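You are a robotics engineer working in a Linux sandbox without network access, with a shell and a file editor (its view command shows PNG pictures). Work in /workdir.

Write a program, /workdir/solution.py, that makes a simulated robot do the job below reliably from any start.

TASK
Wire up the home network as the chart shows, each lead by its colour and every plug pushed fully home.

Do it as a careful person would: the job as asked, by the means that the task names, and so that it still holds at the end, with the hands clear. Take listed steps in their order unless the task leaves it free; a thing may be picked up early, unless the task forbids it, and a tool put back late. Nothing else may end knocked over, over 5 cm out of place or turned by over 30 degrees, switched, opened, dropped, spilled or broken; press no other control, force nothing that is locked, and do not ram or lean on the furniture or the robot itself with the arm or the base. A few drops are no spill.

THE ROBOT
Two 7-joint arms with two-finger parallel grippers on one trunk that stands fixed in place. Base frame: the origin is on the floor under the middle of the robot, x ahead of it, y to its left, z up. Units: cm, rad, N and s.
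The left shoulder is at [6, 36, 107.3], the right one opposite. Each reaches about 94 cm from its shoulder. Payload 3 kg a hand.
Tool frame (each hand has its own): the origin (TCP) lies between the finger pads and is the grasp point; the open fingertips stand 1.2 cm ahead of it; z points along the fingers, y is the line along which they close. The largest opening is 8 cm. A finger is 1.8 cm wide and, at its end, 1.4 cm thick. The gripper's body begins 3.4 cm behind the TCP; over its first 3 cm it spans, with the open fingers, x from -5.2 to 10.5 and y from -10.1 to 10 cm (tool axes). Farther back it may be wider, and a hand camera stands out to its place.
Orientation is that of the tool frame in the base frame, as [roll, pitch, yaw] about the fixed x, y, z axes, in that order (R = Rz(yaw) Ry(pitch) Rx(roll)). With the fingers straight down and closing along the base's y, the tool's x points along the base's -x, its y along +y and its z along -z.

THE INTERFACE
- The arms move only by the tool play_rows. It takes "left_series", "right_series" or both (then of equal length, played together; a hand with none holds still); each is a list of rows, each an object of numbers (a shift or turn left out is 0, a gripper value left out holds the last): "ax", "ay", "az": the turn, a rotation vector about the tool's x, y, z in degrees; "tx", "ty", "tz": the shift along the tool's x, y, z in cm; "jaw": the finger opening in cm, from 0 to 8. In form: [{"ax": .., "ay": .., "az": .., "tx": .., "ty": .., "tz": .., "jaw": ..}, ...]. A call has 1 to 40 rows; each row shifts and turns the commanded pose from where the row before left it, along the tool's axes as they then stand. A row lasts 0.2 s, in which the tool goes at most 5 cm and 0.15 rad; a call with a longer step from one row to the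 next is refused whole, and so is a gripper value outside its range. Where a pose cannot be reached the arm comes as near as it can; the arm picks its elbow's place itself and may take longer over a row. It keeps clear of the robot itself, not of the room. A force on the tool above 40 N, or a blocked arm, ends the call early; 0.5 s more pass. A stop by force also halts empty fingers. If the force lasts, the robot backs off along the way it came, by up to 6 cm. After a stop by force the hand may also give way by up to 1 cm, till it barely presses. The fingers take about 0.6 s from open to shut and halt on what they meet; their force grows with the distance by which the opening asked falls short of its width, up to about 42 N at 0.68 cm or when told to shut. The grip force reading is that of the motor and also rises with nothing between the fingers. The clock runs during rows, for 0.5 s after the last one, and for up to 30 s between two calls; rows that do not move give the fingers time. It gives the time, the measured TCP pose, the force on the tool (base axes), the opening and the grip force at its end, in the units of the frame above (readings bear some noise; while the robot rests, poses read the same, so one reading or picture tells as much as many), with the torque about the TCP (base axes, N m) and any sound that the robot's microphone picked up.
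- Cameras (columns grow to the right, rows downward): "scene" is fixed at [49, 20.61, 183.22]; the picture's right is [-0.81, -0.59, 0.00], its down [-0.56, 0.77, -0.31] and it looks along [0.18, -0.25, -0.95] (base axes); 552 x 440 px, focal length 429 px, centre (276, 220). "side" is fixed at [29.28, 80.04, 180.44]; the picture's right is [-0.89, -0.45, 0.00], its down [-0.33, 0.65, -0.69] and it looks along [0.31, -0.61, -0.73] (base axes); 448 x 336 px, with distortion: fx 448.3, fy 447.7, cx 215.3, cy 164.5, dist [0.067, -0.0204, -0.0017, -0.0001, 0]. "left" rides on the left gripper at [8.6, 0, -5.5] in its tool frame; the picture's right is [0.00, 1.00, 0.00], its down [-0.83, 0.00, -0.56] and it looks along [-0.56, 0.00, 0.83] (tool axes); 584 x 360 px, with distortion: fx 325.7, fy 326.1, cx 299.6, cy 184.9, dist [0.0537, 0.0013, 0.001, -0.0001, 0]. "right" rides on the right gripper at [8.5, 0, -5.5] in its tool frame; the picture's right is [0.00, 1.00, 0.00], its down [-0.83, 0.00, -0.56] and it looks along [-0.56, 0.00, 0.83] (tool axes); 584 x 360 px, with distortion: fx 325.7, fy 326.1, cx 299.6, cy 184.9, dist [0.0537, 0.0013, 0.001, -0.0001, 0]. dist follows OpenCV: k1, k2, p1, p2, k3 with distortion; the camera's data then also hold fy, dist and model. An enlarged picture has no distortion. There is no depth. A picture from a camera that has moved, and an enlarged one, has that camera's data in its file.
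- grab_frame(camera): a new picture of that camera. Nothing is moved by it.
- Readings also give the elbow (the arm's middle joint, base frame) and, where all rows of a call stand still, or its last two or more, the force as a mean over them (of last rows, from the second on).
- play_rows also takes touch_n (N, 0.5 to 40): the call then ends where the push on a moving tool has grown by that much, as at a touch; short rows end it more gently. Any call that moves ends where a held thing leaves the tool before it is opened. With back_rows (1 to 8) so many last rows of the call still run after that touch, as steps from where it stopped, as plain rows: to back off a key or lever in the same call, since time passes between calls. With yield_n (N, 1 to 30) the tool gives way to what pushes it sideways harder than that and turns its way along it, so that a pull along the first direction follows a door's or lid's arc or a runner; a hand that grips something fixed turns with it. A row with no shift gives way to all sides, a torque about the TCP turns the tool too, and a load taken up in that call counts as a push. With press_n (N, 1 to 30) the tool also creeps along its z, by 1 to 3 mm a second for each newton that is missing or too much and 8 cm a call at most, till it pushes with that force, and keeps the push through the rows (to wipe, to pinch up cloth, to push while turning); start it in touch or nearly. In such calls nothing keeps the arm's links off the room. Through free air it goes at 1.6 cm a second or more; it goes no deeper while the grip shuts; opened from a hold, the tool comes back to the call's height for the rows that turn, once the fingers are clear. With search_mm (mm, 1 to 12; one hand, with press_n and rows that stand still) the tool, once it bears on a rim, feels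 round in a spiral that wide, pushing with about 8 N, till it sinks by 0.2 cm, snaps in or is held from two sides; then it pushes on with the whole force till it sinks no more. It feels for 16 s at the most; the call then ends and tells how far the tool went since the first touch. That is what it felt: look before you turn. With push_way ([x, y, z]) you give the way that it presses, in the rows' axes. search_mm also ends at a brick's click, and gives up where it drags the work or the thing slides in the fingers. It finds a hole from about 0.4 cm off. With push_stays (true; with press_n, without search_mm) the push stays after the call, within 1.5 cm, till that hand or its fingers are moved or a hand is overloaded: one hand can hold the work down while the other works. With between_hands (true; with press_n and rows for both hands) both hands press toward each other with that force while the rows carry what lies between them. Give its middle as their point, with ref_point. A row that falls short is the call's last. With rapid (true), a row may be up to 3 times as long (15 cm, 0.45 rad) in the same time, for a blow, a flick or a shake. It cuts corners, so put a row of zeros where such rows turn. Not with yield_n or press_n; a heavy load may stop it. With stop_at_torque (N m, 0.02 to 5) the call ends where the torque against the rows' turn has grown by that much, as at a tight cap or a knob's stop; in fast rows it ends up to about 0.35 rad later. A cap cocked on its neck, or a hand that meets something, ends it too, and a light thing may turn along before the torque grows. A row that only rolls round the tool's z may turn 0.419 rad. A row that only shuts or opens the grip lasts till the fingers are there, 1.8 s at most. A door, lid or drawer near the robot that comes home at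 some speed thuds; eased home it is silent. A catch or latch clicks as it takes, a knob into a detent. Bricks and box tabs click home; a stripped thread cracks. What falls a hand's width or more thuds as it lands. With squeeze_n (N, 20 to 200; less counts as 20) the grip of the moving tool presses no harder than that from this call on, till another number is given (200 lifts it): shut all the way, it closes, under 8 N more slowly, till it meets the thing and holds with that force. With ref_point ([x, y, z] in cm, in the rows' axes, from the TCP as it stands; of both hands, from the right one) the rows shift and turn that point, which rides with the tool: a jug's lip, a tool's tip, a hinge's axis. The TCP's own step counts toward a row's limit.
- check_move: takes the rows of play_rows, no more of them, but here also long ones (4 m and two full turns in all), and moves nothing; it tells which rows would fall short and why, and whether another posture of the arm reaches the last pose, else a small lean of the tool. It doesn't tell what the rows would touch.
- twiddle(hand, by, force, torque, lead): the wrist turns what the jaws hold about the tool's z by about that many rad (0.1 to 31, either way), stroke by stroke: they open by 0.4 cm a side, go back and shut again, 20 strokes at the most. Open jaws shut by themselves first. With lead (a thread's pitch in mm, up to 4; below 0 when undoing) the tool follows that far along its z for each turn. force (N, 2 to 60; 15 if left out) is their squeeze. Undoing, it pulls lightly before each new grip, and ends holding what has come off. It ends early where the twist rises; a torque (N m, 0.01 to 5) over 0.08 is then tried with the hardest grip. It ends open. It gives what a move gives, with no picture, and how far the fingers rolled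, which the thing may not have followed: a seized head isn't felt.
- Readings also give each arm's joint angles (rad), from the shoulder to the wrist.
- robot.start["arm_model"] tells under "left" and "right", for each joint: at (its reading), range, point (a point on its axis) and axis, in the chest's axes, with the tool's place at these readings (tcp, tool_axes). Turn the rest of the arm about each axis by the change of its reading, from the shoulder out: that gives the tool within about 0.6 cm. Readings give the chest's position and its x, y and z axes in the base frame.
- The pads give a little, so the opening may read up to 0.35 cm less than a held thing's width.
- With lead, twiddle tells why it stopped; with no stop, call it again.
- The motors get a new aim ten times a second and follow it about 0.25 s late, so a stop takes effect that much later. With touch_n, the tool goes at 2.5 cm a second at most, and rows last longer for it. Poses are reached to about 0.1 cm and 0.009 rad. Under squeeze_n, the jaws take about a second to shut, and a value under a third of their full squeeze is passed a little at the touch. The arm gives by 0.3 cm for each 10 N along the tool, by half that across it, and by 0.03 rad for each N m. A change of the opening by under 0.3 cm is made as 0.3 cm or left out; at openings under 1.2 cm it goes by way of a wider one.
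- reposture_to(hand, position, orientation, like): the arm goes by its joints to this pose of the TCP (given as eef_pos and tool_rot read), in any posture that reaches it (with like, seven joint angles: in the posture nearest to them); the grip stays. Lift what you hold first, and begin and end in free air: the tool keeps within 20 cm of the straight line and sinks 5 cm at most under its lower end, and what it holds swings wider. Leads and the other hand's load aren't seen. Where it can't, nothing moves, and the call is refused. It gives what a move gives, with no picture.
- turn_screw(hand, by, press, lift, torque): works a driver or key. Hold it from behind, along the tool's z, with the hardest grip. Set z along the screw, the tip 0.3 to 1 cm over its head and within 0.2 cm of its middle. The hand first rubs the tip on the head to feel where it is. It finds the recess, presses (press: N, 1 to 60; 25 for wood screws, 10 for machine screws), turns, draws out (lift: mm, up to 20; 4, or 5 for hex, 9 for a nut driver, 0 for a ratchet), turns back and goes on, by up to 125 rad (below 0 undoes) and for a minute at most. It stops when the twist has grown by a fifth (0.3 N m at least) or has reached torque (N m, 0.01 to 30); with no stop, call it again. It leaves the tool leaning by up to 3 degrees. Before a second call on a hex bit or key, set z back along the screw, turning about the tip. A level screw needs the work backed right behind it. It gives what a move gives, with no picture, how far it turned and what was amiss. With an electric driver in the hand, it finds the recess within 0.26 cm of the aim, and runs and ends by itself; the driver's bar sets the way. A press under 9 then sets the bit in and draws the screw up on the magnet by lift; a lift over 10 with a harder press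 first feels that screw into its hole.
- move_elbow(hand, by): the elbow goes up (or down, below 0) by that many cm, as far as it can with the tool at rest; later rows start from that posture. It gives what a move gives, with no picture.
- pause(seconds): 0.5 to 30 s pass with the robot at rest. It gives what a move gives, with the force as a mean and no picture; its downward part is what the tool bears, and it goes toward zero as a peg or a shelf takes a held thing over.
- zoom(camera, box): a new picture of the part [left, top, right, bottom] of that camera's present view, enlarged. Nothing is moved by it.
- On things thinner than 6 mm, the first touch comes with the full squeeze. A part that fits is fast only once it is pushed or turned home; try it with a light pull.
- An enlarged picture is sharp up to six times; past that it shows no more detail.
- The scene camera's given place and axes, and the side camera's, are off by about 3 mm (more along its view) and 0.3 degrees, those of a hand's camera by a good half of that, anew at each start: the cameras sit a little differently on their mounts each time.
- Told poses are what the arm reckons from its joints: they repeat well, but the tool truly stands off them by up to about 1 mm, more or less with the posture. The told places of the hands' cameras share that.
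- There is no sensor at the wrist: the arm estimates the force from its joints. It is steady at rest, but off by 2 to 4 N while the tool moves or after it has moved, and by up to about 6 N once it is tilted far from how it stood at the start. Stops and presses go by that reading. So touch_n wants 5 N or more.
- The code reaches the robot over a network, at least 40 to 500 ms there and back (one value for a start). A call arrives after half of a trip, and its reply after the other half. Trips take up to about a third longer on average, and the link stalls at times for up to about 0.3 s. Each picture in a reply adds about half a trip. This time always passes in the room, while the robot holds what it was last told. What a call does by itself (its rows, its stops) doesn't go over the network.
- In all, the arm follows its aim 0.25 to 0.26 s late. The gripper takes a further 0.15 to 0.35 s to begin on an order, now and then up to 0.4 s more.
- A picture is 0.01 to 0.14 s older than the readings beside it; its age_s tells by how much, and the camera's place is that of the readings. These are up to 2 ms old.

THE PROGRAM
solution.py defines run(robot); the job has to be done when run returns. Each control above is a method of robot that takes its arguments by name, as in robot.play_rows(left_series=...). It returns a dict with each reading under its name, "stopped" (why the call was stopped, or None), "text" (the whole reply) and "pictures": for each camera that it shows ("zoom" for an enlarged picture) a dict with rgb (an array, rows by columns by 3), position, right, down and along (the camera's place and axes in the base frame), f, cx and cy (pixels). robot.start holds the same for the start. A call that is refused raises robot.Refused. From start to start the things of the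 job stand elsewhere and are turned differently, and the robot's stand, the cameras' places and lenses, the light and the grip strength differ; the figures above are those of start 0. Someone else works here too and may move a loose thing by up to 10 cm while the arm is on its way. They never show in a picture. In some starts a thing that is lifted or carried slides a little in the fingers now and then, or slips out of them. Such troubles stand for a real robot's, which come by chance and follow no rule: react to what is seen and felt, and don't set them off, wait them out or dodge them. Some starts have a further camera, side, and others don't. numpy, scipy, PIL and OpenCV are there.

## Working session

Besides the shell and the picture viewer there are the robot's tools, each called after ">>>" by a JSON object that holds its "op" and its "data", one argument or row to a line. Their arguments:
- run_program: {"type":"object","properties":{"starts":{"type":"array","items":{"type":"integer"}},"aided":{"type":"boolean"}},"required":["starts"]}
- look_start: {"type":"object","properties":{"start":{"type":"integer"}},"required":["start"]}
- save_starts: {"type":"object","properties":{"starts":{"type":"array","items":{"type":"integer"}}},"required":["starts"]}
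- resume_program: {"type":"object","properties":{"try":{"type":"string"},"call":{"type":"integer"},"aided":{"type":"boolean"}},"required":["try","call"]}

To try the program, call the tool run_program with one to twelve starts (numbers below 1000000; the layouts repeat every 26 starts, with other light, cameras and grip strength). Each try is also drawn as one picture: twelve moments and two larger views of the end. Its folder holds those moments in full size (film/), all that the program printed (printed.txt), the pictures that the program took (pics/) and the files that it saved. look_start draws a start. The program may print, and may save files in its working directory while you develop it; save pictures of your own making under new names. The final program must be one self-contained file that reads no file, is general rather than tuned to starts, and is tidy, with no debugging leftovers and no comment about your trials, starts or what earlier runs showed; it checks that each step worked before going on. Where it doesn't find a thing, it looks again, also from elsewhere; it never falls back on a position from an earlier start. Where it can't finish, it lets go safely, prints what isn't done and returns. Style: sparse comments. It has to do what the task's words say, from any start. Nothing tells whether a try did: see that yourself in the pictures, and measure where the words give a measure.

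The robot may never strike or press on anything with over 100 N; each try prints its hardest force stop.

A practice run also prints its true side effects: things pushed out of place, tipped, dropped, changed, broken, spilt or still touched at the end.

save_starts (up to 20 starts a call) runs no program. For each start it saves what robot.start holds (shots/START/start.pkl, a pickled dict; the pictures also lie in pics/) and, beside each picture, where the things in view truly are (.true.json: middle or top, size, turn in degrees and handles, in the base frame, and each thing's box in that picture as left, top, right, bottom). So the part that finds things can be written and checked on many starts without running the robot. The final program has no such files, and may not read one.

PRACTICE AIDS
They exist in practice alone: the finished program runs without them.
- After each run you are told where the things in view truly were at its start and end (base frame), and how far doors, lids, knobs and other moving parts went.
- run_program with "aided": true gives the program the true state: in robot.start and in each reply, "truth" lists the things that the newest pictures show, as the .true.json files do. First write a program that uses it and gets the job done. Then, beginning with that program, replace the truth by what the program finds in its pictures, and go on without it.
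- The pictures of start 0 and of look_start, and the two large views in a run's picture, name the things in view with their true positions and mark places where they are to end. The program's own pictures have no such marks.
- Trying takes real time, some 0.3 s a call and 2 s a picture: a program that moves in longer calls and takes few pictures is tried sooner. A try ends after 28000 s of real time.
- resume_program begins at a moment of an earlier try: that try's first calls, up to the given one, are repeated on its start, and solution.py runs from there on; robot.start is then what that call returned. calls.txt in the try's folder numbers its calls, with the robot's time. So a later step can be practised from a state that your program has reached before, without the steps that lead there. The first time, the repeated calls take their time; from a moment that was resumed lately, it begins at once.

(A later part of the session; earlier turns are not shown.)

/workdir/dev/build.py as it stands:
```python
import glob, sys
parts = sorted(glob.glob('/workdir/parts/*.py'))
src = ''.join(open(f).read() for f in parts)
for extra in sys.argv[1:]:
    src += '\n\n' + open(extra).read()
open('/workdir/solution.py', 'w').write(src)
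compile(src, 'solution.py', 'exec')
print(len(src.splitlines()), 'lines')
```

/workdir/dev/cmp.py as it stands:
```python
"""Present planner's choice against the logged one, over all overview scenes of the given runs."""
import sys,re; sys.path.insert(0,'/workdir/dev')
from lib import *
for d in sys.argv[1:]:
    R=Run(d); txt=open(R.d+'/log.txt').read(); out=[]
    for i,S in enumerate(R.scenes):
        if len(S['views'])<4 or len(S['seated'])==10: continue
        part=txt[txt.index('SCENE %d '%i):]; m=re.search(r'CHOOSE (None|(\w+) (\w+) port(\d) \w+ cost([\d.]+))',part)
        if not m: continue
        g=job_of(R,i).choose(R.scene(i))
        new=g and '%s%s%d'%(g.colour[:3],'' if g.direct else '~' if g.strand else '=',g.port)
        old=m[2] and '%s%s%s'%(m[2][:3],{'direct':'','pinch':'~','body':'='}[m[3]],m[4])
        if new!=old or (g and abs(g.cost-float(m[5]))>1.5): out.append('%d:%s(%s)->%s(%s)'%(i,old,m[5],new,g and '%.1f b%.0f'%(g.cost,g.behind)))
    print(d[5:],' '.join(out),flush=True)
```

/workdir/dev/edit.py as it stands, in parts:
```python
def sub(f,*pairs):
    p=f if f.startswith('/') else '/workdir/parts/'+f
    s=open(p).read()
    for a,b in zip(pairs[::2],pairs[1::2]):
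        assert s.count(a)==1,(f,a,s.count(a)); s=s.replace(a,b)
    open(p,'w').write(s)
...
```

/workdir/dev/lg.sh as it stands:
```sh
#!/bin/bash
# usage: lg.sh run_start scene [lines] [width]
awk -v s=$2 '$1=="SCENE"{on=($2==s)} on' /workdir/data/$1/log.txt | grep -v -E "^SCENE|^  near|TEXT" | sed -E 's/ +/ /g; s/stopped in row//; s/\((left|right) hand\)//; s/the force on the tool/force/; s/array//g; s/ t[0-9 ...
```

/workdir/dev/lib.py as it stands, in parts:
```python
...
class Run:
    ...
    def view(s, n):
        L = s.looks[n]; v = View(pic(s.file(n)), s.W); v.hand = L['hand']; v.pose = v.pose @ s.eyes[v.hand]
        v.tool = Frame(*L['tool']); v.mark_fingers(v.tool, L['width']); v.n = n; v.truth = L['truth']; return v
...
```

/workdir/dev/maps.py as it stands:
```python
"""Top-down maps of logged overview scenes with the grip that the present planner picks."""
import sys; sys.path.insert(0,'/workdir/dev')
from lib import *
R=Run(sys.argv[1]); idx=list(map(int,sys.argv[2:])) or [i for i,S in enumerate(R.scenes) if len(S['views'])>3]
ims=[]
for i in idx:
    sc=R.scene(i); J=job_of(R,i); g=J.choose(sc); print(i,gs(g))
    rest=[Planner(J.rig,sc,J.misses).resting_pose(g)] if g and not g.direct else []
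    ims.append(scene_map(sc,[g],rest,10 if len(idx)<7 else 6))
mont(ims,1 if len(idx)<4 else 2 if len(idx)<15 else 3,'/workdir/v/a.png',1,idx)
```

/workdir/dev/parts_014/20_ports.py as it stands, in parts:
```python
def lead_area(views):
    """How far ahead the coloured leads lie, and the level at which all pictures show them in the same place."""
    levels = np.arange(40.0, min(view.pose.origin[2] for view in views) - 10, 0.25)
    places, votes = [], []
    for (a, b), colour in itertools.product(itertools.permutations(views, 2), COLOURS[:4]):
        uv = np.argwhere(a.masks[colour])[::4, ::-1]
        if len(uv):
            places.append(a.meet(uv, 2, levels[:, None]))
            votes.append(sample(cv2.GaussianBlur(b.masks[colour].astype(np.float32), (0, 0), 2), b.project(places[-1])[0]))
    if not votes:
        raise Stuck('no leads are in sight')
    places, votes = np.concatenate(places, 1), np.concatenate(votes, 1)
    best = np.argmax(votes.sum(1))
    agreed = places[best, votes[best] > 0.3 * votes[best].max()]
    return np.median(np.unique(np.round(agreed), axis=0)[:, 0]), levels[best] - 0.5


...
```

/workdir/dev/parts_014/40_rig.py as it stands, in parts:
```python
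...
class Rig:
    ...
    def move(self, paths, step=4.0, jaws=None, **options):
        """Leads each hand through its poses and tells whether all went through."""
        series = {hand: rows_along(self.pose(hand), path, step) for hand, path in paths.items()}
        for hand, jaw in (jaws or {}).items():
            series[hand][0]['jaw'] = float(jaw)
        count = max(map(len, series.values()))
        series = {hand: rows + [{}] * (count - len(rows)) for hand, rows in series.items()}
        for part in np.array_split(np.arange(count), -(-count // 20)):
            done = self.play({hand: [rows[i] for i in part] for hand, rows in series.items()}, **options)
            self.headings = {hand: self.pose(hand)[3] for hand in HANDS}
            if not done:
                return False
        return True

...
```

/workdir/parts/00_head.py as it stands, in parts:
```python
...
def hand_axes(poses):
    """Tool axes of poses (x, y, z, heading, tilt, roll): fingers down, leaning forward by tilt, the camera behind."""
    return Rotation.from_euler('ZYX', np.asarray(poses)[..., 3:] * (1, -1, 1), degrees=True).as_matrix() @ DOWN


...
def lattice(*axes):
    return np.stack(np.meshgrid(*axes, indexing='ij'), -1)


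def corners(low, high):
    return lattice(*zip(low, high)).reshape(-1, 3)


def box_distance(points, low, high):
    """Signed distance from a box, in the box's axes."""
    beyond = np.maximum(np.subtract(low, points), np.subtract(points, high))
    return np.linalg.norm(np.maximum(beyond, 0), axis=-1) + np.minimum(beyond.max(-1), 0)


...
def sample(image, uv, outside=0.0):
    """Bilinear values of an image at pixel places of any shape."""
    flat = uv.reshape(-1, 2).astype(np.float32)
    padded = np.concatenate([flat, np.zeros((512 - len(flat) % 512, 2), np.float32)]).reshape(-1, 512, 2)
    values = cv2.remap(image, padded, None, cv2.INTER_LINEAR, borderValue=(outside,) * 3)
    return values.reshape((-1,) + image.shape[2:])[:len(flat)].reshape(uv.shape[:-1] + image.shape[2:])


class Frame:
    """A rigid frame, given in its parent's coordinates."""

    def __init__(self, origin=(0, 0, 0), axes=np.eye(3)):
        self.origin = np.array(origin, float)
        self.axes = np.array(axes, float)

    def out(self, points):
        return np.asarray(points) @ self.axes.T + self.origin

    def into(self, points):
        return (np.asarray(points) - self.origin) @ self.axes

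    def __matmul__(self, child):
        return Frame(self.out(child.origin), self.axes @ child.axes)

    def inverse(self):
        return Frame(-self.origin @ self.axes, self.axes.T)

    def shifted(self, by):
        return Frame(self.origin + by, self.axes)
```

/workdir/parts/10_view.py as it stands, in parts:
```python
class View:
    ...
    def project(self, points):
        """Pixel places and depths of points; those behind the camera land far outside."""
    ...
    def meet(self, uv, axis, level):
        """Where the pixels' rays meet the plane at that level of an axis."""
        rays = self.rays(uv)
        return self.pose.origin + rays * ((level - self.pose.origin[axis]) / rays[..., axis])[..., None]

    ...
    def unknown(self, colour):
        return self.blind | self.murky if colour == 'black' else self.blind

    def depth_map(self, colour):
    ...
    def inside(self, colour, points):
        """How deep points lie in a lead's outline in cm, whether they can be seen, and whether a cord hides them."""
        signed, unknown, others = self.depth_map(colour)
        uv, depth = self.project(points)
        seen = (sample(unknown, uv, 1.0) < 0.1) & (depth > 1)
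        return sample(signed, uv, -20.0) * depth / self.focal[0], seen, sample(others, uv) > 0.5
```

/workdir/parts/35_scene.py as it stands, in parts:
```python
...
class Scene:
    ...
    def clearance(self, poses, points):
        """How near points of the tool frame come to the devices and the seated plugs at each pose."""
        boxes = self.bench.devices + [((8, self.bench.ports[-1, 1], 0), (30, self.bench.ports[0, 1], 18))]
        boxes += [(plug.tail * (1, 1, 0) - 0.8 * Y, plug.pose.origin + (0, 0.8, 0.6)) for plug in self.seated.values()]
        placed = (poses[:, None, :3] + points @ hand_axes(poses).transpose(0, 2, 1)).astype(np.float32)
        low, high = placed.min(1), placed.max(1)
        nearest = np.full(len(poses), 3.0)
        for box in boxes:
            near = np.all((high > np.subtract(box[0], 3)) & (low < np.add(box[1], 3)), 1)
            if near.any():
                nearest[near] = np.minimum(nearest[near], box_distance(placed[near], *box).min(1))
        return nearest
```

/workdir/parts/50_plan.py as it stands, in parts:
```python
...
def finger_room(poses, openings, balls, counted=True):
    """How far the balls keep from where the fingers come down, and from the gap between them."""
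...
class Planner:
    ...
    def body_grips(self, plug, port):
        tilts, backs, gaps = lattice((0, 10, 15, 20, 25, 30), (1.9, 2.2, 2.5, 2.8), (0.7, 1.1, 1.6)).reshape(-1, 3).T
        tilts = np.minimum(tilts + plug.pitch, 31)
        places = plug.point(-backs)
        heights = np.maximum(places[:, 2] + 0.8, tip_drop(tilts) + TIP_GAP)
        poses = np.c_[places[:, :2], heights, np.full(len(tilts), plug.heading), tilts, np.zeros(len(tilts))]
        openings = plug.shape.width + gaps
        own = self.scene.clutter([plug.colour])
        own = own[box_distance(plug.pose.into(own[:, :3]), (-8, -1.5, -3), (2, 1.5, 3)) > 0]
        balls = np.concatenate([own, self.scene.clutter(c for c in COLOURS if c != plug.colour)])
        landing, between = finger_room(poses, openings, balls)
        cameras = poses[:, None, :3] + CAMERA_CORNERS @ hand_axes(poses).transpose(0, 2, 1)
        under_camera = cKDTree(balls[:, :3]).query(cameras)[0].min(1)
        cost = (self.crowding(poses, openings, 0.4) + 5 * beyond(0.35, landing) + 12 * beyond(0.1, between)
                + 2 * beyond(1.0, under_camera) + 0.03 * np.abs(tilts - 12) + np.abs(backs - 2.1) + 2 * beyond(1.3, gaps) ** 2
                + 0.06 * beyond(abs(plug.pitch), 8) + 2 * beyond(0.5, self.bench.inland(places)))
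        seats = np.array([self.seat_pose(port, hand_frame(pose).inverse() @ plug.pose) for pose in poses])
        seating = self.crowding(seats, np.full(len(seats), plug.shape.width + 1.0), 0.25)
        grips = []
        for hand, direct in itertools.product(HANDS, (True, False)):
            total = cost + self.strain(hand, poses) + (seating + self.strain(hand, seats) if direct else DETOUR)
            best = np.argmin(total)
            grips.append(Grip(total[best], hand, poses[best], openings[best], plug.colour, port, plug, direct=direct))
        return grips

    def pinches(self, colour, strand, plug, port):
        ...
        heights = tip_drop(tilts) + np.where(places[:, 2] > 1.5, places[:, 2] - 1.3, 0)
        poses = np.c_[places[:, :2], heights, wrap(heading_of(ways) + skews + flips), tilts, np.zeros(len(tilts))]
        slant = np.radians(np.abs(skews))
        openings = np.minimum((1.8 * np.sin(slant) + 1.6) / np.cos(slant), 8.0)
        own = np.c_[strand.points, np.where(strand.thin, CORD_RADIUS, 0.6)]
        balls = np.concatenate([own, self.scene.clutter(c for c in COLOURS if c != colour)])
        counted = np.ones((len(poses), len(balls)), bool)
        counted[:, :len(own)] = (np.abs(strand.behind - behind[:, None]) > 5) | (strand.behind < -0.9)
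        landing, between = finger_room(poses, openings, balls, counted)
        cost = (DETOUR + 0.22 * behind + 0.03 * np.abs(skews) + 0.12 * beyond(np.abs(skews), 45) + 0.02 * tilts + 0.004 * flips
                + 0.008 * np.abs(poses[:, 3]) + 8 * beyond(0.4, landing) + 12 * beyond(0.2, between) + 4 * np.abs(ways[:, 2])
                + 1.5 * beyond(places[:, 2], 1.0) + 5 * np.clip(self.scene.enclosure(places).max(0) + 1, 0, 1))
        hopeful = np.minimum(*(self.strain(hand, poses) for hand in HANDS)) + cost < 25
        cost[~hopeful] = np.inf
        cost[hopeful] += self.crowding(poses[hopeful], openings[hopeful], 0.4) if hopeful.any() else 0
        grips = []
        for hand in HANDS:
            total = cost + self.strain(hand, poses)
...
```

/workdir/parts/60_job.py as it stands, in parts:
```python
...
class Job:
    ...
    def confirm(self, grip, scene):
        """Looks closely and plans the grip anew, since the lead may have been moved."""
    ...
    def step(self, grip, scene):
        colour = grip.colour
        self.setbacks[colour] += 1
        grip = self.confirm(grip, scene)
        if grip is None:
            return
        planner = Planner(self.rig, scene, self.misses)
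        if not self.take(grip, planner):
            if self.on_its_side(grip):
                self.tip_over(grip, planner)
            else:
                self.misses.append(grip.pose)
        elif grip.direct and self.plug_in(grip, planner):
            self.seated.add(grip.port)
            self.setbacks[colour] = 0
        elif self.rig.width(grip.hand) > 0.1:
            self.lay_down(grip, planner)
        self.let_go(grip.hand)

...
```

```bash
cd /workdir; grep -n "\.value\|\.plain\|depth_map\|astype(np.float32)" parts/*.py | cut -c1-170; grep -E "^SCENE|^  near|CHOOSE|CONFIRM|impassable" data/017_start28/log.txt | sed -E 's/ +/ /g; s/array//g' | cut -c1-330 | head -24
```

```text
parts/00_head.py:149:    flat = uv.reshape(-1, 2).astype(np.float32)
parts/10_view.py:28:        flat = cv2.GaussianBlur(self.rgb, (0, 0), 0.5) / self.main_tint().astype(np.float32)
parts/10_view.py:33:        self.plain = (saturation < 0.11) & (grey > 0.45 * np.percentile(grey, 70))
parts/10_view.py:34:        weight = cv2.resize(self.plain.astype(np.float32), None, fx=0.125, fy=0.125, interpolation=cv2.INTER_AREA)
parts/10_view.py:35:        total = cv2.resize(grey * self.plain, None, fx=0.125, fy=0.125, interpolation=cv2.INTER_AREA)
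parts/10_view.py:38:        self.value = high / light
parts/10_view.py:42:            fitting = ((hue - first) % 360 < last - first) & (self.value > least_value)
parts/10_view.py:47:        coloured = cv2.dilate(np.any(list(masks.values()), 0).astype(np.uint8), np.ones((3, 3), np.uint8))
parts/10_view.py:98:    def depth_map(self, colour):
parts/10_view.py:111:            self.depths[colour] = signed, self.unknown(colour).astype(np.float32), (others & ~own).astype(np.float32)
parts/10_view.py:116:        signed, unknown, others = self.depth_map(colour)
parts/20_ports.py:9:            votes.append(sample(cv2.GaussianBlur(b.masks[colour].astype(np.float32), (0, 0), 2), b.project(places[-1])[0]))
parts/20_ports.py:140:        shown = sample(view.blind.astype(np.float32), uv, 1.0) < 0.1
parts/25_chart.py:10:    coloured = cv2.dilate(np.any(list(inks.values()), 0).astype(np.uint8), disc(2))
parts/25_chart.py:12:    bulk = {c: cv2.GaussianBlur(ink.astype(np.float32), (0, 0), 2.5) for c, ink in inks.items()}
parts/30_leads.py:43:    ring = cv2.convexHull(uv.astype(np.float32), returnPoints=False)[:, 0]
parts/30_leads.py:110:        signed = view.depth_map(colour)[0]
parts/35_scene.py:30:            beside = np.concatenate([np.zeros((0, 3))] + (list(self.cords.values()) if colour == 'black' else []))
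parts/35_scene.py:47:        return [plug for plug in self.seated.values() if plug.colour == colour]
parts/35_scene.py:59:        clear = [view for view in self.views if sample(view.blind.astype(np.float32), view.project(place)[0], 1.0)[0] < 0.1]
parts/35_scene.py:99:        boxes += [(plug.tail * (1, 1, 0) - 0.8 * Y, plug.pose.origin + (0, 0.8, 0.6)) for plug in self.seated.values()]
parts/35_scene.py:100:        placed = (poses[:, None, :3] + points @ hand_axes(poses).transpose(0, 2, 1)).astype(np.float32)
parts/40_rig.py:57:        count = max(map(len, series.values()))
parts/60_job.py:25:        ahead, level = lead_area([View(picture, Frame()) for picture in rig.robot.start['pictures'].values()])
SCENE 0 #14 r40 [] red(-5,11,0.6 h93 p4 m0.03) red(-3,-28,0.6 h-89 p3 m0.03) yel(-11,-1,0.6 h81 p2 m0.03) yel(-17,-39,0.7 h-101 p5 m0.04) gre(-5,-78,0.7 h-79 p1 m0.04) gre(-12,-40,0.6 h103 p3 m0.04) blu(1,-83,0.8 h-76 p-3 m0.03) blu(-7,-46,0.6 h101 p-0 m0.04) bla(-19,10,0.5 h100 p1 m0.02) bla(-13,-28,0.5 h-81 p3 m0.03) 
 CHOOSE blue body port8 right cost6.0 [ 0.3 -82.5 1.6 -76.1 -2.8] open3.1 behind0.0 flip0
 near 1 #24 r48 [] gre(-5,-78,0.8 h-79 p-0 m0.01 ERR -0.1,-0.0,0.4,0,0) blu(1,-83,0.6 h-79 p2 m0.02) 
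 CONFIRM None
SCENE 2 #29 r63 [] red(-5,11,0.6 h92 p2 m0.02) red(-3,-28,0.6 h-88 p3 m0.04) yel(-11,-1,0.6 h81 p1 m0.03) yel(-17,-39,0.7 h-100 p4 m0.04) gre(-12,-40,0.6 h102 p2 m0.04) gre(-5,-78,0.6 h-80 p3 m0.05) blu(1,-83,0.8 h-77 p-2 m0.03) blu(-7,-46,0.6 h102 p3 m0.04) bla(-19,10,0.6 h100 p1 m0.02) bla(-13,-28,0.5 h-81 p2 m0.03) 
 CHOOSE blue body port8 right cost7.5 [ 0.3 -82.6 1.6 -76.9 -1.7] open3.1 behind0.0 flip0
 near 3 #39 r71 [] gre(-5,-78,0.9 h-79 p-1 m0.02 ERR -0.1,-0.0,0.4,0,1) blu(1,-83,0.7 h-79 p0 m0.01 ERR -0.1,-0.0,0.3,0,0) 
 CONFIRM None
SCENE 4 #44 r86 [] red(-5,11,0.5 h92 p2 m0.03) red(-3,-28,0.5 h-91 p5 m0.03) yel(-11,-1,0.6 h81 p1 m0.03) yel(-17,-39,0.8 h-99 p3 m0.05) gre(-5,-78,0.6 h-80 p2 m0.04) gre(-12,-40,0.5 h103 p5 m0.05) blu(1,-83,0.7 h-76 p-3 m0.03) blu(-7,-46,0.6 h101 p1 m0.03) bla(-19,10,0.6 h100 p1 m0.02) bla(-13,-28,0.5 h-81 p3 m0.03) 
 CHOOSE blue body port8 right cost8.2 [ 0.4 -82.6 1.6 -76. -3.1] open3.1 behind0.0 flip0
 near 5 #54 r94 [] gre(-5,-78,0.8 h-79 p-2 m0.01 ERR -0.1,-0.1,0.3,-0,2) blu(1,-83,0.6 h-79 p2 m0.02) 
 CONFIRM None
SCENE 6 #59 r108 [] red(-5,11,0.4 h94 p3 m0.03) red(-3,-28,0.5 h-91 p7 m0.04) yel(-11,-1,0.5 h82 p2 m0.03) yel(-17,-39,0.7 h-101 p5 m0.04) gre(-12,-40,0.5 h104 p5 m0.03) gre(-5,-78,0.6 h-80 p2 m0.04) blu(1,-83,0.8 h-74 p-6 m0.03) blu(-7,-46,0.6 h101 p-0 m0.03) bla(-19,10,0.5 h100 p1 m0.03) bla(-13,-28,0.5 h-80 p3 m0.03) 
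 CHOOSE blue body port8 right cost8.8 [ 0.3 -82.6 1.7 -74.4 -5.8] open3.1 behind0.0 flip0
 near 7 #70 r117 [] gre(-5,-78,0.8 h-79 p0 m0.01 ERR -0.1,-0.1,0.4,0,0) blu(1,-83,0.6 h-79 p1 m0.01) 
 CONFIRM None
SCENE 8 #75 r132 [] red(-5,11,0.5 h95 p4 m0.04) red(-3,-28,0.5 h-91 p6 m0.04) yel(-11,-1,0.5 h82 p2 m0.03) yel(-17,-39,0.7 h-102 p7 m0.04) gre(-5,-78,0.6 h-79 p1 m0.05) gre(-12,-40,0.5 h104 p6 m0.05) blu(1,-83,0.7 h-77 p-1 m0.03) blu(-7,-46,0.5 h103 p4 m0.04) bla(-19,10,0.5 h100 p0 m0.02) bla(-13,-28,0.4 h-81 p3 m0.04) 
 CHOOSE red pinch port2 left cost9.3 [ -5.6 -14.1 1.5 -24.6 25. ] open4.1 behind11.8 flip0
 near 9 #86 r140 [] red(-3,-28,0.5 h-91 p4 m0.02) 
 CONFIRM red pinch port2 left cost10.3 [ -6.4 -12.2 1.3 -22.3 5. ] open4.1 behind13.9 flip0
SCENE 10 #101 r202 [] red(-6,12,0.7 h37 p2 m0.02) red(-11,-16,0.6 h-51 p-2 m0.02) yel(-16,-0,0.6 h101 p1 m0.03) yel(-17,-39,0.7 h-101 p7 m0.04 ERR -0.3,0.0,0.3,-3,7) gre(-12,-40,0.5 h104 p7 m0.04) gre(-5,-78,0.6 h-79 p1 m0.04) blu(1,-83,0.8 h-75 p-4 m0.02) blu(-7,-46,0.6 h101 p0 m0.04) bla(-19,10,0.6 h100 p0 m0.02) bla(-13,-28,0
 CHOOSE blue body port8 right cost9.7 [ 0.3 -82.6 1.6 -75.3 -3.8] open3.1 behind0.0 flip0
 near 11 #111 r209 [] gre(-5,-78,0.8 h-79 p-1 m0.01 ERR -0.1,-0.0,0.3,0,1) blu(1,-83,0.6 h-79 p1 m0.02) 
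 CONFIRM None
```

```bash
cd /workdir; grep -E "CHOOSE|CONFIRM|impassable" data/017_start28/log.txt | sed -E 's/ +/ /g; s/array//g' | cut -c1-130 | tail -n +11 | grep -B1 -A0 -E "CONFIRM None|blue" | grep -v "^--" | head -50;  grep -E "^SCENE 0|^  near [123] |CHOOSE|CONFIRM|impassable" data/017_start47/log.txt | sed -E 's/ +/ /g; s/array//g' | cut -c1-130 | head -8; python3 dev/maps.py data/017_start28 0 40 48 50 | cut -c1-150
```

```text
 CHOOSE blue body port8 right cost9.7 [ 0.3 -82.6 1.6 -75.3 -3.8] open3.1 behind0.0 flip0
 CONFIRM None
 CHOOSE blue body port8 right cost11.2 [ 0.4 -82.6 1.5 -75.6 -3.5] open3.1 behind0.0 flip0
 CONFIRM None
 CONFIRM green pinch port9 right cost8.3 [-11.5 -67. 1.3 -32.4 5. ] open1.6 behind10.5 flip0
 CHOOSE blue body port8 right cost11.8 [ 0.3 -82.6 1.7 -74.6 -4.8] open3.1 behind0.0 flip0
 CONFIRM None
 CONFIRM yellow direct port3 left cost1.6 [-11.5 -9.7 1.5 85.8 13.6] open3.1 behind0.0 flip0
 CHOOSE blue body port8 right cost12.7 [ 0.3 -82.6 1.6 -74.8 -4.7] open3.1 behind0.0 flip0
 CONFIRM None
 CONFIRM green direct port9 right cost1.4 [-11.9 -68. 1.5 -65.2 10.8] open3.1 behind0.0 flip0
 CHOOSE blue body port8 right cost13.8 [ 0.2 -82.5 1.8 -74.7 -5.5] open3.1 behind0.0 flip0
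 CONFIRM None
 CONFIRM green direct port7 right cost1.5 [-12.9 -43.1 1.5 91.4 10. ] open3.1 behind0.0 flip0
 CHOOSE blue body port8 right cost14.7 [ 0.3 -82.5 1.7 -75.5 -3.2] open3.1 behind0.0 flip0
 CONFIRM None
 CHOOSE blue body port8 right cost15.9 [ 0.3 -82.6 1.7 -75.5 -4.2] open3.1 behind0.0 flip0
 CONFIRM None
 CHOOSE blue body port8 right cost17.6 [ 0.4 -82.6 1.6 -76.7 -1.5] open3.1 behind0.0 flip0
 CONFIRM None
 CHOOSE blue body port8 right cost17.9 [ 0.3 -82.8 1.7 -73.9 -6.6] open3.1 behind0.0 flip0
 CONFIRM None
 CHOOSE blue body port8 right cost18.8 [ 0.3 -82.8 1.7 -74.7 -5.1] open3.1 behind0.0 flip0
 CONFIRM None
 CHOOSE blue pinch port8 right cost29.3 [ -7.5 -65. 1.3 -30.1 5. ] open4.1 behind17.9 flip0
 CONFIRM blue pinch port8 right cost30.3 [ -7.6 -65. 1.3 -30.6 5. ] open4.1 behind18.0 flip0
 CHOOSE blue pinch port6 right cost21.9 [-10.5 -44.8 1.4 50.8 15. ] open3.0 behind2.3 flip0
 CONFIRM blue pinch port6 right cost22.8 [-10.6 -45.4 1.5 64. 25. ] open2.2 behind2.8 flip0
 CHOOSE blue direct port6 right cost1.5 [-13.1 -40.5 1.5 47.2 13.4] open3.1 behind0.0 flip0
 CONFIRM blue direct port6 right cost1.5 [-13.2 -40.5 1.5 47.2 14.8] open3.1 behind0.0 flip0
 CHOOSE blue direct port8 right cost8.8 [-10. -72.1 1.6 -57.3 30. ] open2.2 behind0.0 flip0
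 CONFIRM blue direct port8 right cost8.4 [-10.1 -72.1 1.6 -57.2 30.8] open2.2 behind0.0 flip0
SCENE 0 #14 r42 [] red(-6,9,0.5 h90 p-0 m0.03) red(-6,-30,0.6 h-90 p2 m0.04) yel(-11,4,0.6 h81 p4 m0.03) yel(-18,-34,0.7 h-102 p3 
 CHOOSE blue pinch port8 right cost11.9 [ 2.6 -79.6 2. 92.5 25. ] open4.1 behind1.9 flip180
 near 1 #24 r52 [] gre(-15,-80,0.8 h-89 p11 m0.02 ERR -0.2,0.1,0.2,6,11) blu(5,-83,0.6 h-73 p4 m0.02) 
 near 2 #30 r62 [] gre(-16,-80,0.6 h-7 p2 m0.07 ERR 0.1,-0.6,-0.0,88,2) blu(5,-83,0.9 h-58 p-13 m0.03 ERR -0.4,-0.2,0.3,14,13) 
 near 3 #36 r73 [] gre(-15,-80,0.8 h-87 p13 m0.02 ERR -0.1,0.1,0.2,8,13) blu(5,-83,0.7 h-75 p9 m0.03 ERR -0.2,0.0,0.0,-3,9) 
 CONFIRM None
 CHOOSE blue pinch port8 right cost14.5 [ -4.6 -60.2 1.5 -22.5 25. ] open5.5 behind23.4 flip0
 CONFIRM blue pinch port8 right cost15.7 [ -3.9 -65.3 1.5 -13. 25. ] open8.0 behind18.0 flip0
0 blue body port8 right cost6.0 [  0.3 -82.5   1.6 -76.1  -2.8] open3.1 behind0.0 flip0
40 blue body port8 right cost14.7 [  0.3 -82.5   1.7 -75.5  -3.2] open3.1 behind0.0 flip0
48 blue body port8 right cost18.8 [  0.3 -82.8   1.7 -74.7  -5.1] open3.1 behind0.0 flip0
50 blue pinch port8 right cost29.3 [ -7.5 -65.    1.3 -30.1   5. ] open4.1 behind17.9 flip0
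```

View /workdir/v/a.png

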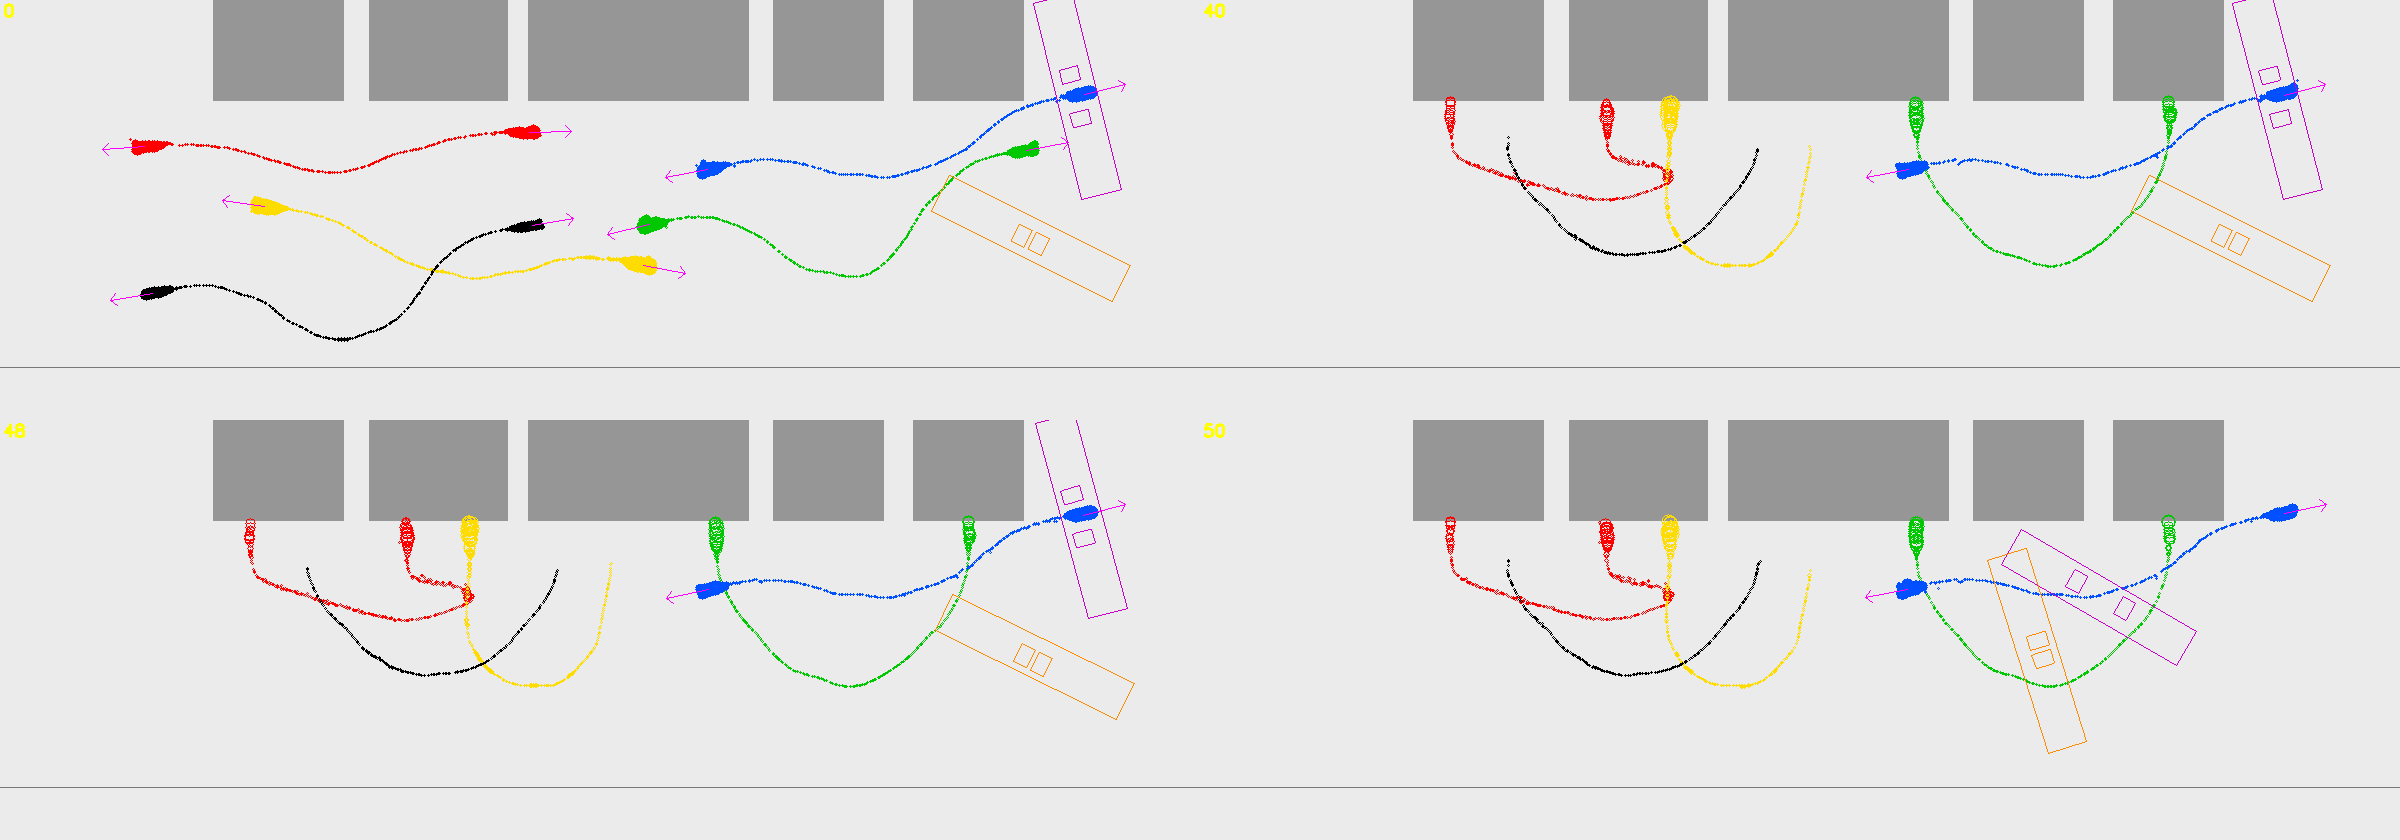

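```bash
cd /workdir; f(){ echo "-- $1 $2"; dev/lg.sh 017_start$1 $2 40 170 | grep -A30 CONFIRM | grep -B30 -m1 -E "$3" | sed -E "s/ q[-0-9.,]+$//; s/\{'touch_n': ([0-9.]+)\}/T\1/; s/; the commanded.*//; s/force changed/fc/" | (read l; echo "$l"; tail -$4); }; f 24 29 TAKE 3; f 24 31 TAKE 3; f 27 22 TAKE 3; f 30 26 TAKE 3; f 30 28 TAKE 3; f 39 14 TAKE 3; f 39 18 TAKE 3;  f 39 28 TAKE 3; f 24 25 PLUGIN 12; f 48 20 PLUGIN 12; f 48 34 PLUGIN 12; f 24 33 PLUGIN 12
```

```text
-- 24 29
CONFIRM red direct port2 left cost8.6 [-16.6 -35.7 1.5 -70.6 17.6] open1.9 behind0.0 flip0
 #436 l 5 [-16.64 -35.75 3.69 -70.51 17.59 -0.21] w 1.88 F [2. 1. 0.]
 #437 l 5 [-16.55 -35.62 2.66 -70.4 17.59 -0.26] w 1.88 F [ 0. 1. -0.] T8  5 : fc
 TAKE False
-- 24 31
CONFIRM red direct port2 left cost10.5 [-16.8 -35.5 1.5 -68.9 11.7] open1.9 behind0.0 flip0
 #458 l 5 [-16.75 -35.59 3.61 -68.73 11.92 -0.21] w 1.92 F [-0. -0. 1.]
 #459 l 5 [-16.68 -35.51 2.6 -68.73 11.63 0.21] w 1.92 F [0. 1. 1.] T8  5 : fc
 TAKE False
-- 27 22
CONFIRM black direct port1 left cost10.0 [-14.5 -1.2 1.4 115.7 0.4] open1.9 behind0.0 flip0
 #324 l 5 [-14.46 -1.14 3.62 115.76 0.8 0.09] w 1.92 F [1. 1. 1.]
 #325 l 5 [-14.41 -1.22 2.52 115.76 0.17 0.09] w 1.92 F [1. 1. 2.] T8  5 : fc
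 TAKE False
-- 30 26
CONFIRM yellow direct port3 left cost1.4 [-11.2 -8.8 2.1 84.7 11.4] open3.1 behind0.0 flip0
 #377 l 6 [-11.12 -8.8 2.14 84.93 11.57 0.03] w 3.06 F [-0. 1. 2.] T8
 #378 l 1 [-11.12 -8.8 2.13 84.41 11.57 -0.03] w 1.69 F [-0. 1. 2.]
 TAKE False
-- 30 28
CONFIRM yellow direct port3 left cost3.6 [-11.2 -8.8 2. 84.3 24.2] open3.1 behind0.0 flip0
 #399 l 6 [-11.18 -8.77 1.97 84.24 24.24 -0.32] w 3.1 F [-2. 0. 1.] T8
 #400 l 1 [-11.18 -8.78 1.97 84.24 24.24 -0.32] w 1.74 F [-2. 0. 1.]
 TAKE False
-- 39 14
CONFIRM black direct port1 left cost6.4 [-13.7 -9. 1.5 79.2 12.4] open1.9 behind0.0 flip0
 #218 l 5 [-13.62 -9.06 2.16 79.29 12.2 -0.32] w 1.9 F [-1. -2. 7.] T8
 #219 l 13 [-13.6 -9.05 2.17 79.34 12.09 -0.38] w 1.9 F [-2. -1. 3.] T6  3 : fc
 TAKE False
-- 39 18
CONFIRM black direct port1 left cost7.8 [-13.7 -9. 1.5 79.3 12.6] open2.3 behind0.0 flip0
 #268 l 5 [-13.64 -9.04 2.16 79.23 12.2 -0.21] w 2.3 F [-1. -0. 5.] T8
 #269 l 13 [-13.63 -9.05 2.17 79.23 12.2 -0.09] w 2.3 F [-1. -2. 2.] T6  3 : fc
 TAKE False
-- 39 28
CONFIRM yellow direct port3 left cost1.5 [-12.5 -19.2 1.7 32. 12.1] open3.1 behind0.0 flip0
 #402 l 6 [-12.56 -19.17 1.75 31.73 11.97 0.02] w 3.1 F [-1. -1. 2.] T8
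 #403 l 1 [-12.56 -19.17 1.74 31.73 11.97 0.02] w 1.75 F [-1. -1. 2.]
 TAKE False
-- 24 25
CONFIRM blue direct port8 right cost2.4 [-15.7 -51.1 1.9 -55.3 17.9] open3.1 behind0.0 flip0
 #376 r 11 [ -6.63 -57.89 4.91 -0.04 30.08 0.21] w 1.36 F [-0. 0. 1.] T9
 #377 r 5 [ -4.73 -57.9 4.96 -0.04 30.08 0.21] w 1.36 F [-2. 0. -0.] T8
 #378 r 5 [ -3.27 -57.83 4.89 0.2 28.42 0.03] w 1.36 F [-1. -0. -1.] {'press_n': 28, 'search_mm': 4}  5 : it sank and bears again, or is held from two sides; the commande
 #379 r 36 [ -3.13 -57.8 4.92 0.2 27.39 -0.02] w 1.36 F [-6. 0. 2.] T35.0  22 : force change
 PUSHED
 #380 r 7 [ -6.56 -57.93 4.84 0.15 30.31 -0.03] w 1.36 F [-0. 0. 1.]
 #381 r 5 [ -4.71 -57.88 4.89 -0.32 30.31 0.21] w 1.36 F [-1. 0. -0.] T8
 #382 r 5 [ -2.78 -57.8 5.27 0.2 25.21 -0.21] w 1.36 F [-1. -0. 2.] {'press_n': 28, 'search_mm': 8}  5 : it sank and bears again, or is held from two sides
 #383 r 14 [ -2.64 -57.8 5.36 0.26 24.64 -0.26] w 1.36 F [-5. 2. 4.] T34.8  10 : force change
 PUSHED
 #384 r 8 [ -6.58 -57.93 4.75 0.19 29.91 -0.09] w 1.36 F [-1. 0. 0.]
 PLUGIN False
-- 48 20
CONFIRM yellow direct port3 right cost3.4 [-21. -10.4 1.6 102.2 30.9] open3.1 behind0.0 flip0
 #313 r 15 [ -5.84 -21.92 5.3 0.4 30.02 -0.03] w 1.41 F [ 0. 2. -1.]
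 #314 r 5 [ -3.96 -22.05 5.28 -0.3 29.74 0.49] w 1.41 F [-1. 2. -0.] T8
 #315 r 5 [ -2.48 -21.85 5.39 -0.82 27.67 0.21] w 1.41 F [-2. 0. 0.] {'press_n': 28, 'search_mm': 4}  5 : it sank and bears again, or is held from two sides; the commande
 #316 r 36 [ -2.36 -21.82 5.35 -0.99 27.22 -0.09] w 1.41 F [-2. 0. -1.] T34.4  17 : force change
 PUSHED
 #317 r 7 [ -5.9 -22.07 5.34 0.46 30.02 0.09] w 1.41 F [ 1. 3. -1.]
 #318 r 5 [ -3.93 -21.97 5.29 -0.13 30.02 0.09] w 1.41 F [-1. 1. -1.] T8
 #319 r 5 [ -2.44 -21.9 5.37 -0.3 28.59 0.02] w 1.41 F [-1. 1. -1.] {'press_n': 28, 'search_mm': 8}  5 : it sank and bears again, or is held from two sides
 #320 r 14 [ -2.42 -21.86 5.38 -0.53 28.07 -0.21] w 1.41 F [-6. -2. 2.] T35.0  8 : fc
 PUSHED
 #321 r 7 [ -5.88 -21.98 5.28 0.1 30.02 0.03] w 1.41 F [ 1. 2. -0.]
 PLUGIN False
-- 48 34
CONFIRM black direct port4 left cost8.4 [-14. -35.9 1.7 -71.4 12.4] open1.9 behind0.0 flip0
 #506 l 11 [ -5.58 -31. 5.03 0.28 19.71 -0.09] w 1.1 F [-1. 1. -0.] T9
 #507 l 5 [ -3.63 -31. 5.13 -0.41 20.11 0.32] w 1.1 F [-1. -1. -1.] T8
 #508 l 5 [ -2.63 -30.89 4.59 -0.93 17.3 0.49] w 1.1 F [-0. 0. -1.] {'press_n': 28, 'search_mm': 4}  5 : it sank and bears again, or is held from two sides
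 #509 l 36 [ -2.59 -30.91 4.55 -0.82 16.96 0.61] w 1.1 F [-2. -0. -1.] T35.5  18 : fc
 PUSHED
 #510 l 6 [ -5.36 -30.94 5.17 -0.13 20.63 -0.02] w 1.1 F [-1. 1. 0.]
 #511 l 5 [ -3.7 -31.01 5.15 -0.13 20.11 -0.21] w 1.1 F [-1. -1. -1.] T8
 #512 l 5 [ -2.55 -30.98 4.52 0.74 19.08 0.21] w 1.1 F [-1. -1. 0.] {'press_n': 28, 'search_mm': 8}  5 : it sank and bears again, or is held from two sides
 #513 l 14 [ -2.55 -30.98 4.46 0.8 18.56 0.61] w 1.1 F [-7. 1. 2.] T35.1  8 : fc
 PUSHED
 #514 l 6 [ -5.4 -30.99 5.14 -0.01 19.6 0.02] w 1.1 F [-1. 0. 0.]
 PLUGIN False
-- 24 33
CONFIRM red direct port2 left cost9.8 [-16.7 -36.1 1.6 -68.9 29.5] open2.3 behind0.0 flip0
 #486 l 12 [ -5.4 -15.58 5.61 0.08 29.79 -0.21] w 1.12 F [-1. -0. 1.] T9
 #487 l 5 [ -3.51 -15.66 5.52 -0.15 30.02 0.32] w 1.12 F [-1. 0. -0.] T8
 #488 l 5 [ -2.29 -15.57 5.64 -1.13 27.5 -0.44] w 1.12 F [-2. -1. -1.] {'press_n': 28, 'search_mm': 4}  5 : it sank and bears again, or is held from two sides; the comman
 #489 l 36 [ -2.27 -15.6 5.65 -0.95 27.1 -0.26] w 1.12 F [-5. 1. 2.] T33.9  18 : fc
 PUSHED
 #490 l 7 [ -5.43 -15.55 5.46 -0.21 29.91 -0.09] w 1.12 F [ 0. 1. -0.]
 #491 l 5 [ -3.55 -15.58 5.56 -0.04 30.19 -0.26] w 1.12 F [-1. -0. 0.] T8
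 #492 l 5 [ -2.32 -15.6 5.67 -0.95 27.9 -0.61] w 1.12 F [-3. -1. -2.] {'press_n': 28, 'search_mm': 8}  5 : it sank and bears again, or is held from two sides; the command
 #493 l 14 [ -2.31 -15.62 5.68 -0.84 27.67 -0.61] w 1.12 F [-3. -1. 1.] T33.2  8 : fc
 PUSHED
 #494 l 7 [ -5.4 -15.54 5.46 -0.15 29.79 -0.02] w 1.12 F [-1. -1. -1.]
 PLUGIN False
```

```bash
cd /workdir; python3 - <<'E'
import sys; sys.path.insert(0,'/workdir/dev')
from edit import *
s=open('/workdir/parts/10_view.py').read().replace('self.plain','plain').replace("        self.value = high / light\n","").replace("(self.value > least_value)","(high > least_value * light)")
open('/workdir/parts/10_view.py','w').write(s)
sub('10_view.py',"signed, self.unknown(colour).astype(np.float32), (others & ~own).astype(np.float32)","signed, self.unknown(colour), (others > 0) & ~own",
"seen = (sample(unknown, uv, 1.0) < 0.1) & (depth > 1)","seen = ~flagged(unknown, uv, True) & (depth > 1)","sample(others, uv) > 0.5","flagged(others, uv, False)",
"""        return self.blind | self.murky if colour == 'black' else self.blind
""","""        return self.blind | self.murky if colour == 'black' else self.blind
""")
sub('00_head.py','''class Frame:''','''def flagged(mask, uv, outside):
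    """Whether a mask is set at pixel places."""
    return sample(mask.view(np.uint8), uv, int(outside)) > 0


class Frame:''')
sub('20_ports.py',"shown = sample(view.blind.astype(np.float32), uv, 1.0) < 0.1","shown = ~flagged(view.blind, uv, True)",
"""        uv = np.argwhere(a.masks[colour])[::4, ::-1]
""","""        uv = np.argwhere(a.masks[colour])[::4, ::-1]
""","""            places.append(a.meet(uv, 2, levels[:, None]))
""","""            places.append(a.meet(uv, 2, levels[:, None]).astype(np.float32))
""")
sub('35_scene.py',"if sample(view.blind.astype(np.float32), view.project(place)[0], 1.0)[0] < 0.1]","if not flagged(view.blind, view.project(place)[0], True)[0]]",
"""        placed = (poses[:, None, :3] + points @ hand_axes(poses).transpose(0, 2, 1)).astype(np.float32)
        low, high = placed.min(1), placed.max(1)
        nearest = np.full(len(poses), 3.0)
        for box in boxes:
            near = np.all((high > np.subtract(box[0], 3)) & (low < np.add(box[1], 3)), 1)
            if near.any():
                nearest[near] = np.minimum(nearest[near], box_distance(placed[near], *box).min(1))
        return nearest
""","""        nearest = np.full(len(poses), 3.0)
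        for batch in batches(len(poses)):
            placed = poses[batch, None, :3] + points @ hand_axes(poses[batch]).transpose(0, 2, 1)
            low, high = placed.min(1), placed.max(1)
            for box in boxes:
                near = np.all((high > np.subtract(box[0], 3)) & (low < np.add(box[1], 3)), 1)
                nearest[batch[near]] = np.minimum(nearest[batch[near]], box_distance(placed[near], *box).min(1))
        return nearest
""")
sub('00_head.py','''def corners(''','''def batches(count, size=100):
    return np.array_split(np.arange(count), -(-count // size))


def corners(''')
sub('40_rig.py',"np.array_split(np.arange(count), -(-count // 20))","batches(count, 20)")
sub('50_plan.py',"""        landing, between = finger_room(poses, openings, balls, counted)
""","""        landing, between = np.hstack([finger_room(poses[b], openings[b], balls, counted[b]) for b in batches(len(poses))])
""","lattice((0, 10, 15, 20, 25, 30)","lattice((-10, 0, 10, 15, 20, 25, 30)")
sub('60_job.py',"""        grip = self.confirm(grip, scene)
        if grip is None:
            return
""","""        planned, grip = grip, self.confirm(grip, scene)
        if grip is None:
            self.misses.append(planned.pose)
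            return
""")
E
grep -n "others" parts/10_view.py; python3 dev/mem.py; (python3 dev/cmp.py data/017_start{28,24,47} > v/c1.txt 2>&1 &  python3 dev/cmp.py data/017_start{39,48,29} > v/c2.txt 2>&1; wait); cat v/c1.txt v/c2.txt
```

```text
102:            others = np.any([m for c, m in self.masks.items() if c != colour], 0) & ~self.murky
103:            others |= np.any([self.masks[c] for c in COLOURS[:4] if c != colour], 0)
104:            others = cv2.dilate(others.astype(np.uint8), disc(2))
106:            own |= cv2.morphologyEx(own, cv2.MORPH_CLOSE, disc(0.55 * scale)) & others
110:            self.depths[colour] = signed, self.unknown(colour), (others > 0) & ~own
115:        signed, unknown, others = self.depth_map(colour)
118:        return sample(signed, uv, -20.0) * depth / self.focal[0], seen, flagged(others, uv, False)
base 97
startviews   peak +25 kept +14 rss 130 t 0.2
lead_area    peak +54 kept +0 rss 143 t 0.2
port_spots   peak +61 kept +0 rss 143 t 0.1
scene        peak +59 kept +54 rss 176 t 1.3
plugs        peak +0 kept +0 rss 176 t 1.7
choose       peak +6 kept +0 rss 181 t 0.1
rest         peak +2 kept +0 rss 181 t 0.0
scene        peak +59 kept +54 rss 233 t 1.4
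plugs        peak +0 kept +0 rss 233 t 1.7
choose       peak +6 kept +0 rss 233 t 0.1
rest         peak +2 kept +0 rss 233 t 0.0
scene        peak +59 kept +54 rss 235 t 1.4
plugs        peak +0 kept +0 rss 235 t 1.4
choose       peak +6 kept +0 rss 235 t 0.1
rest         peak +9 kept +0 rss 235 t 0.0
max 235
017_start28 50:blu~8(29.3)->blu=8(21.8 b0)
017_start24 
017_start47 
017_start39 
017_start48 
017_start29 28:red~2(13.6)->red=2(9.2 b0) 32:red~2(15.1)->red=2(9.2 b0)
```

```bash
cd /workdir; python3 dev/build.py dev/dbg.py; python3 dev/smoke.py 2>&1 | tail -3; rm -rf runs/00* runs/010* runs/011*
```

```text
1550 lines
smoke ok  red~+ red~+ red~+ gre~+ gre9!plug!tip+ gre~+ U0 U1 yel3!take Q
```

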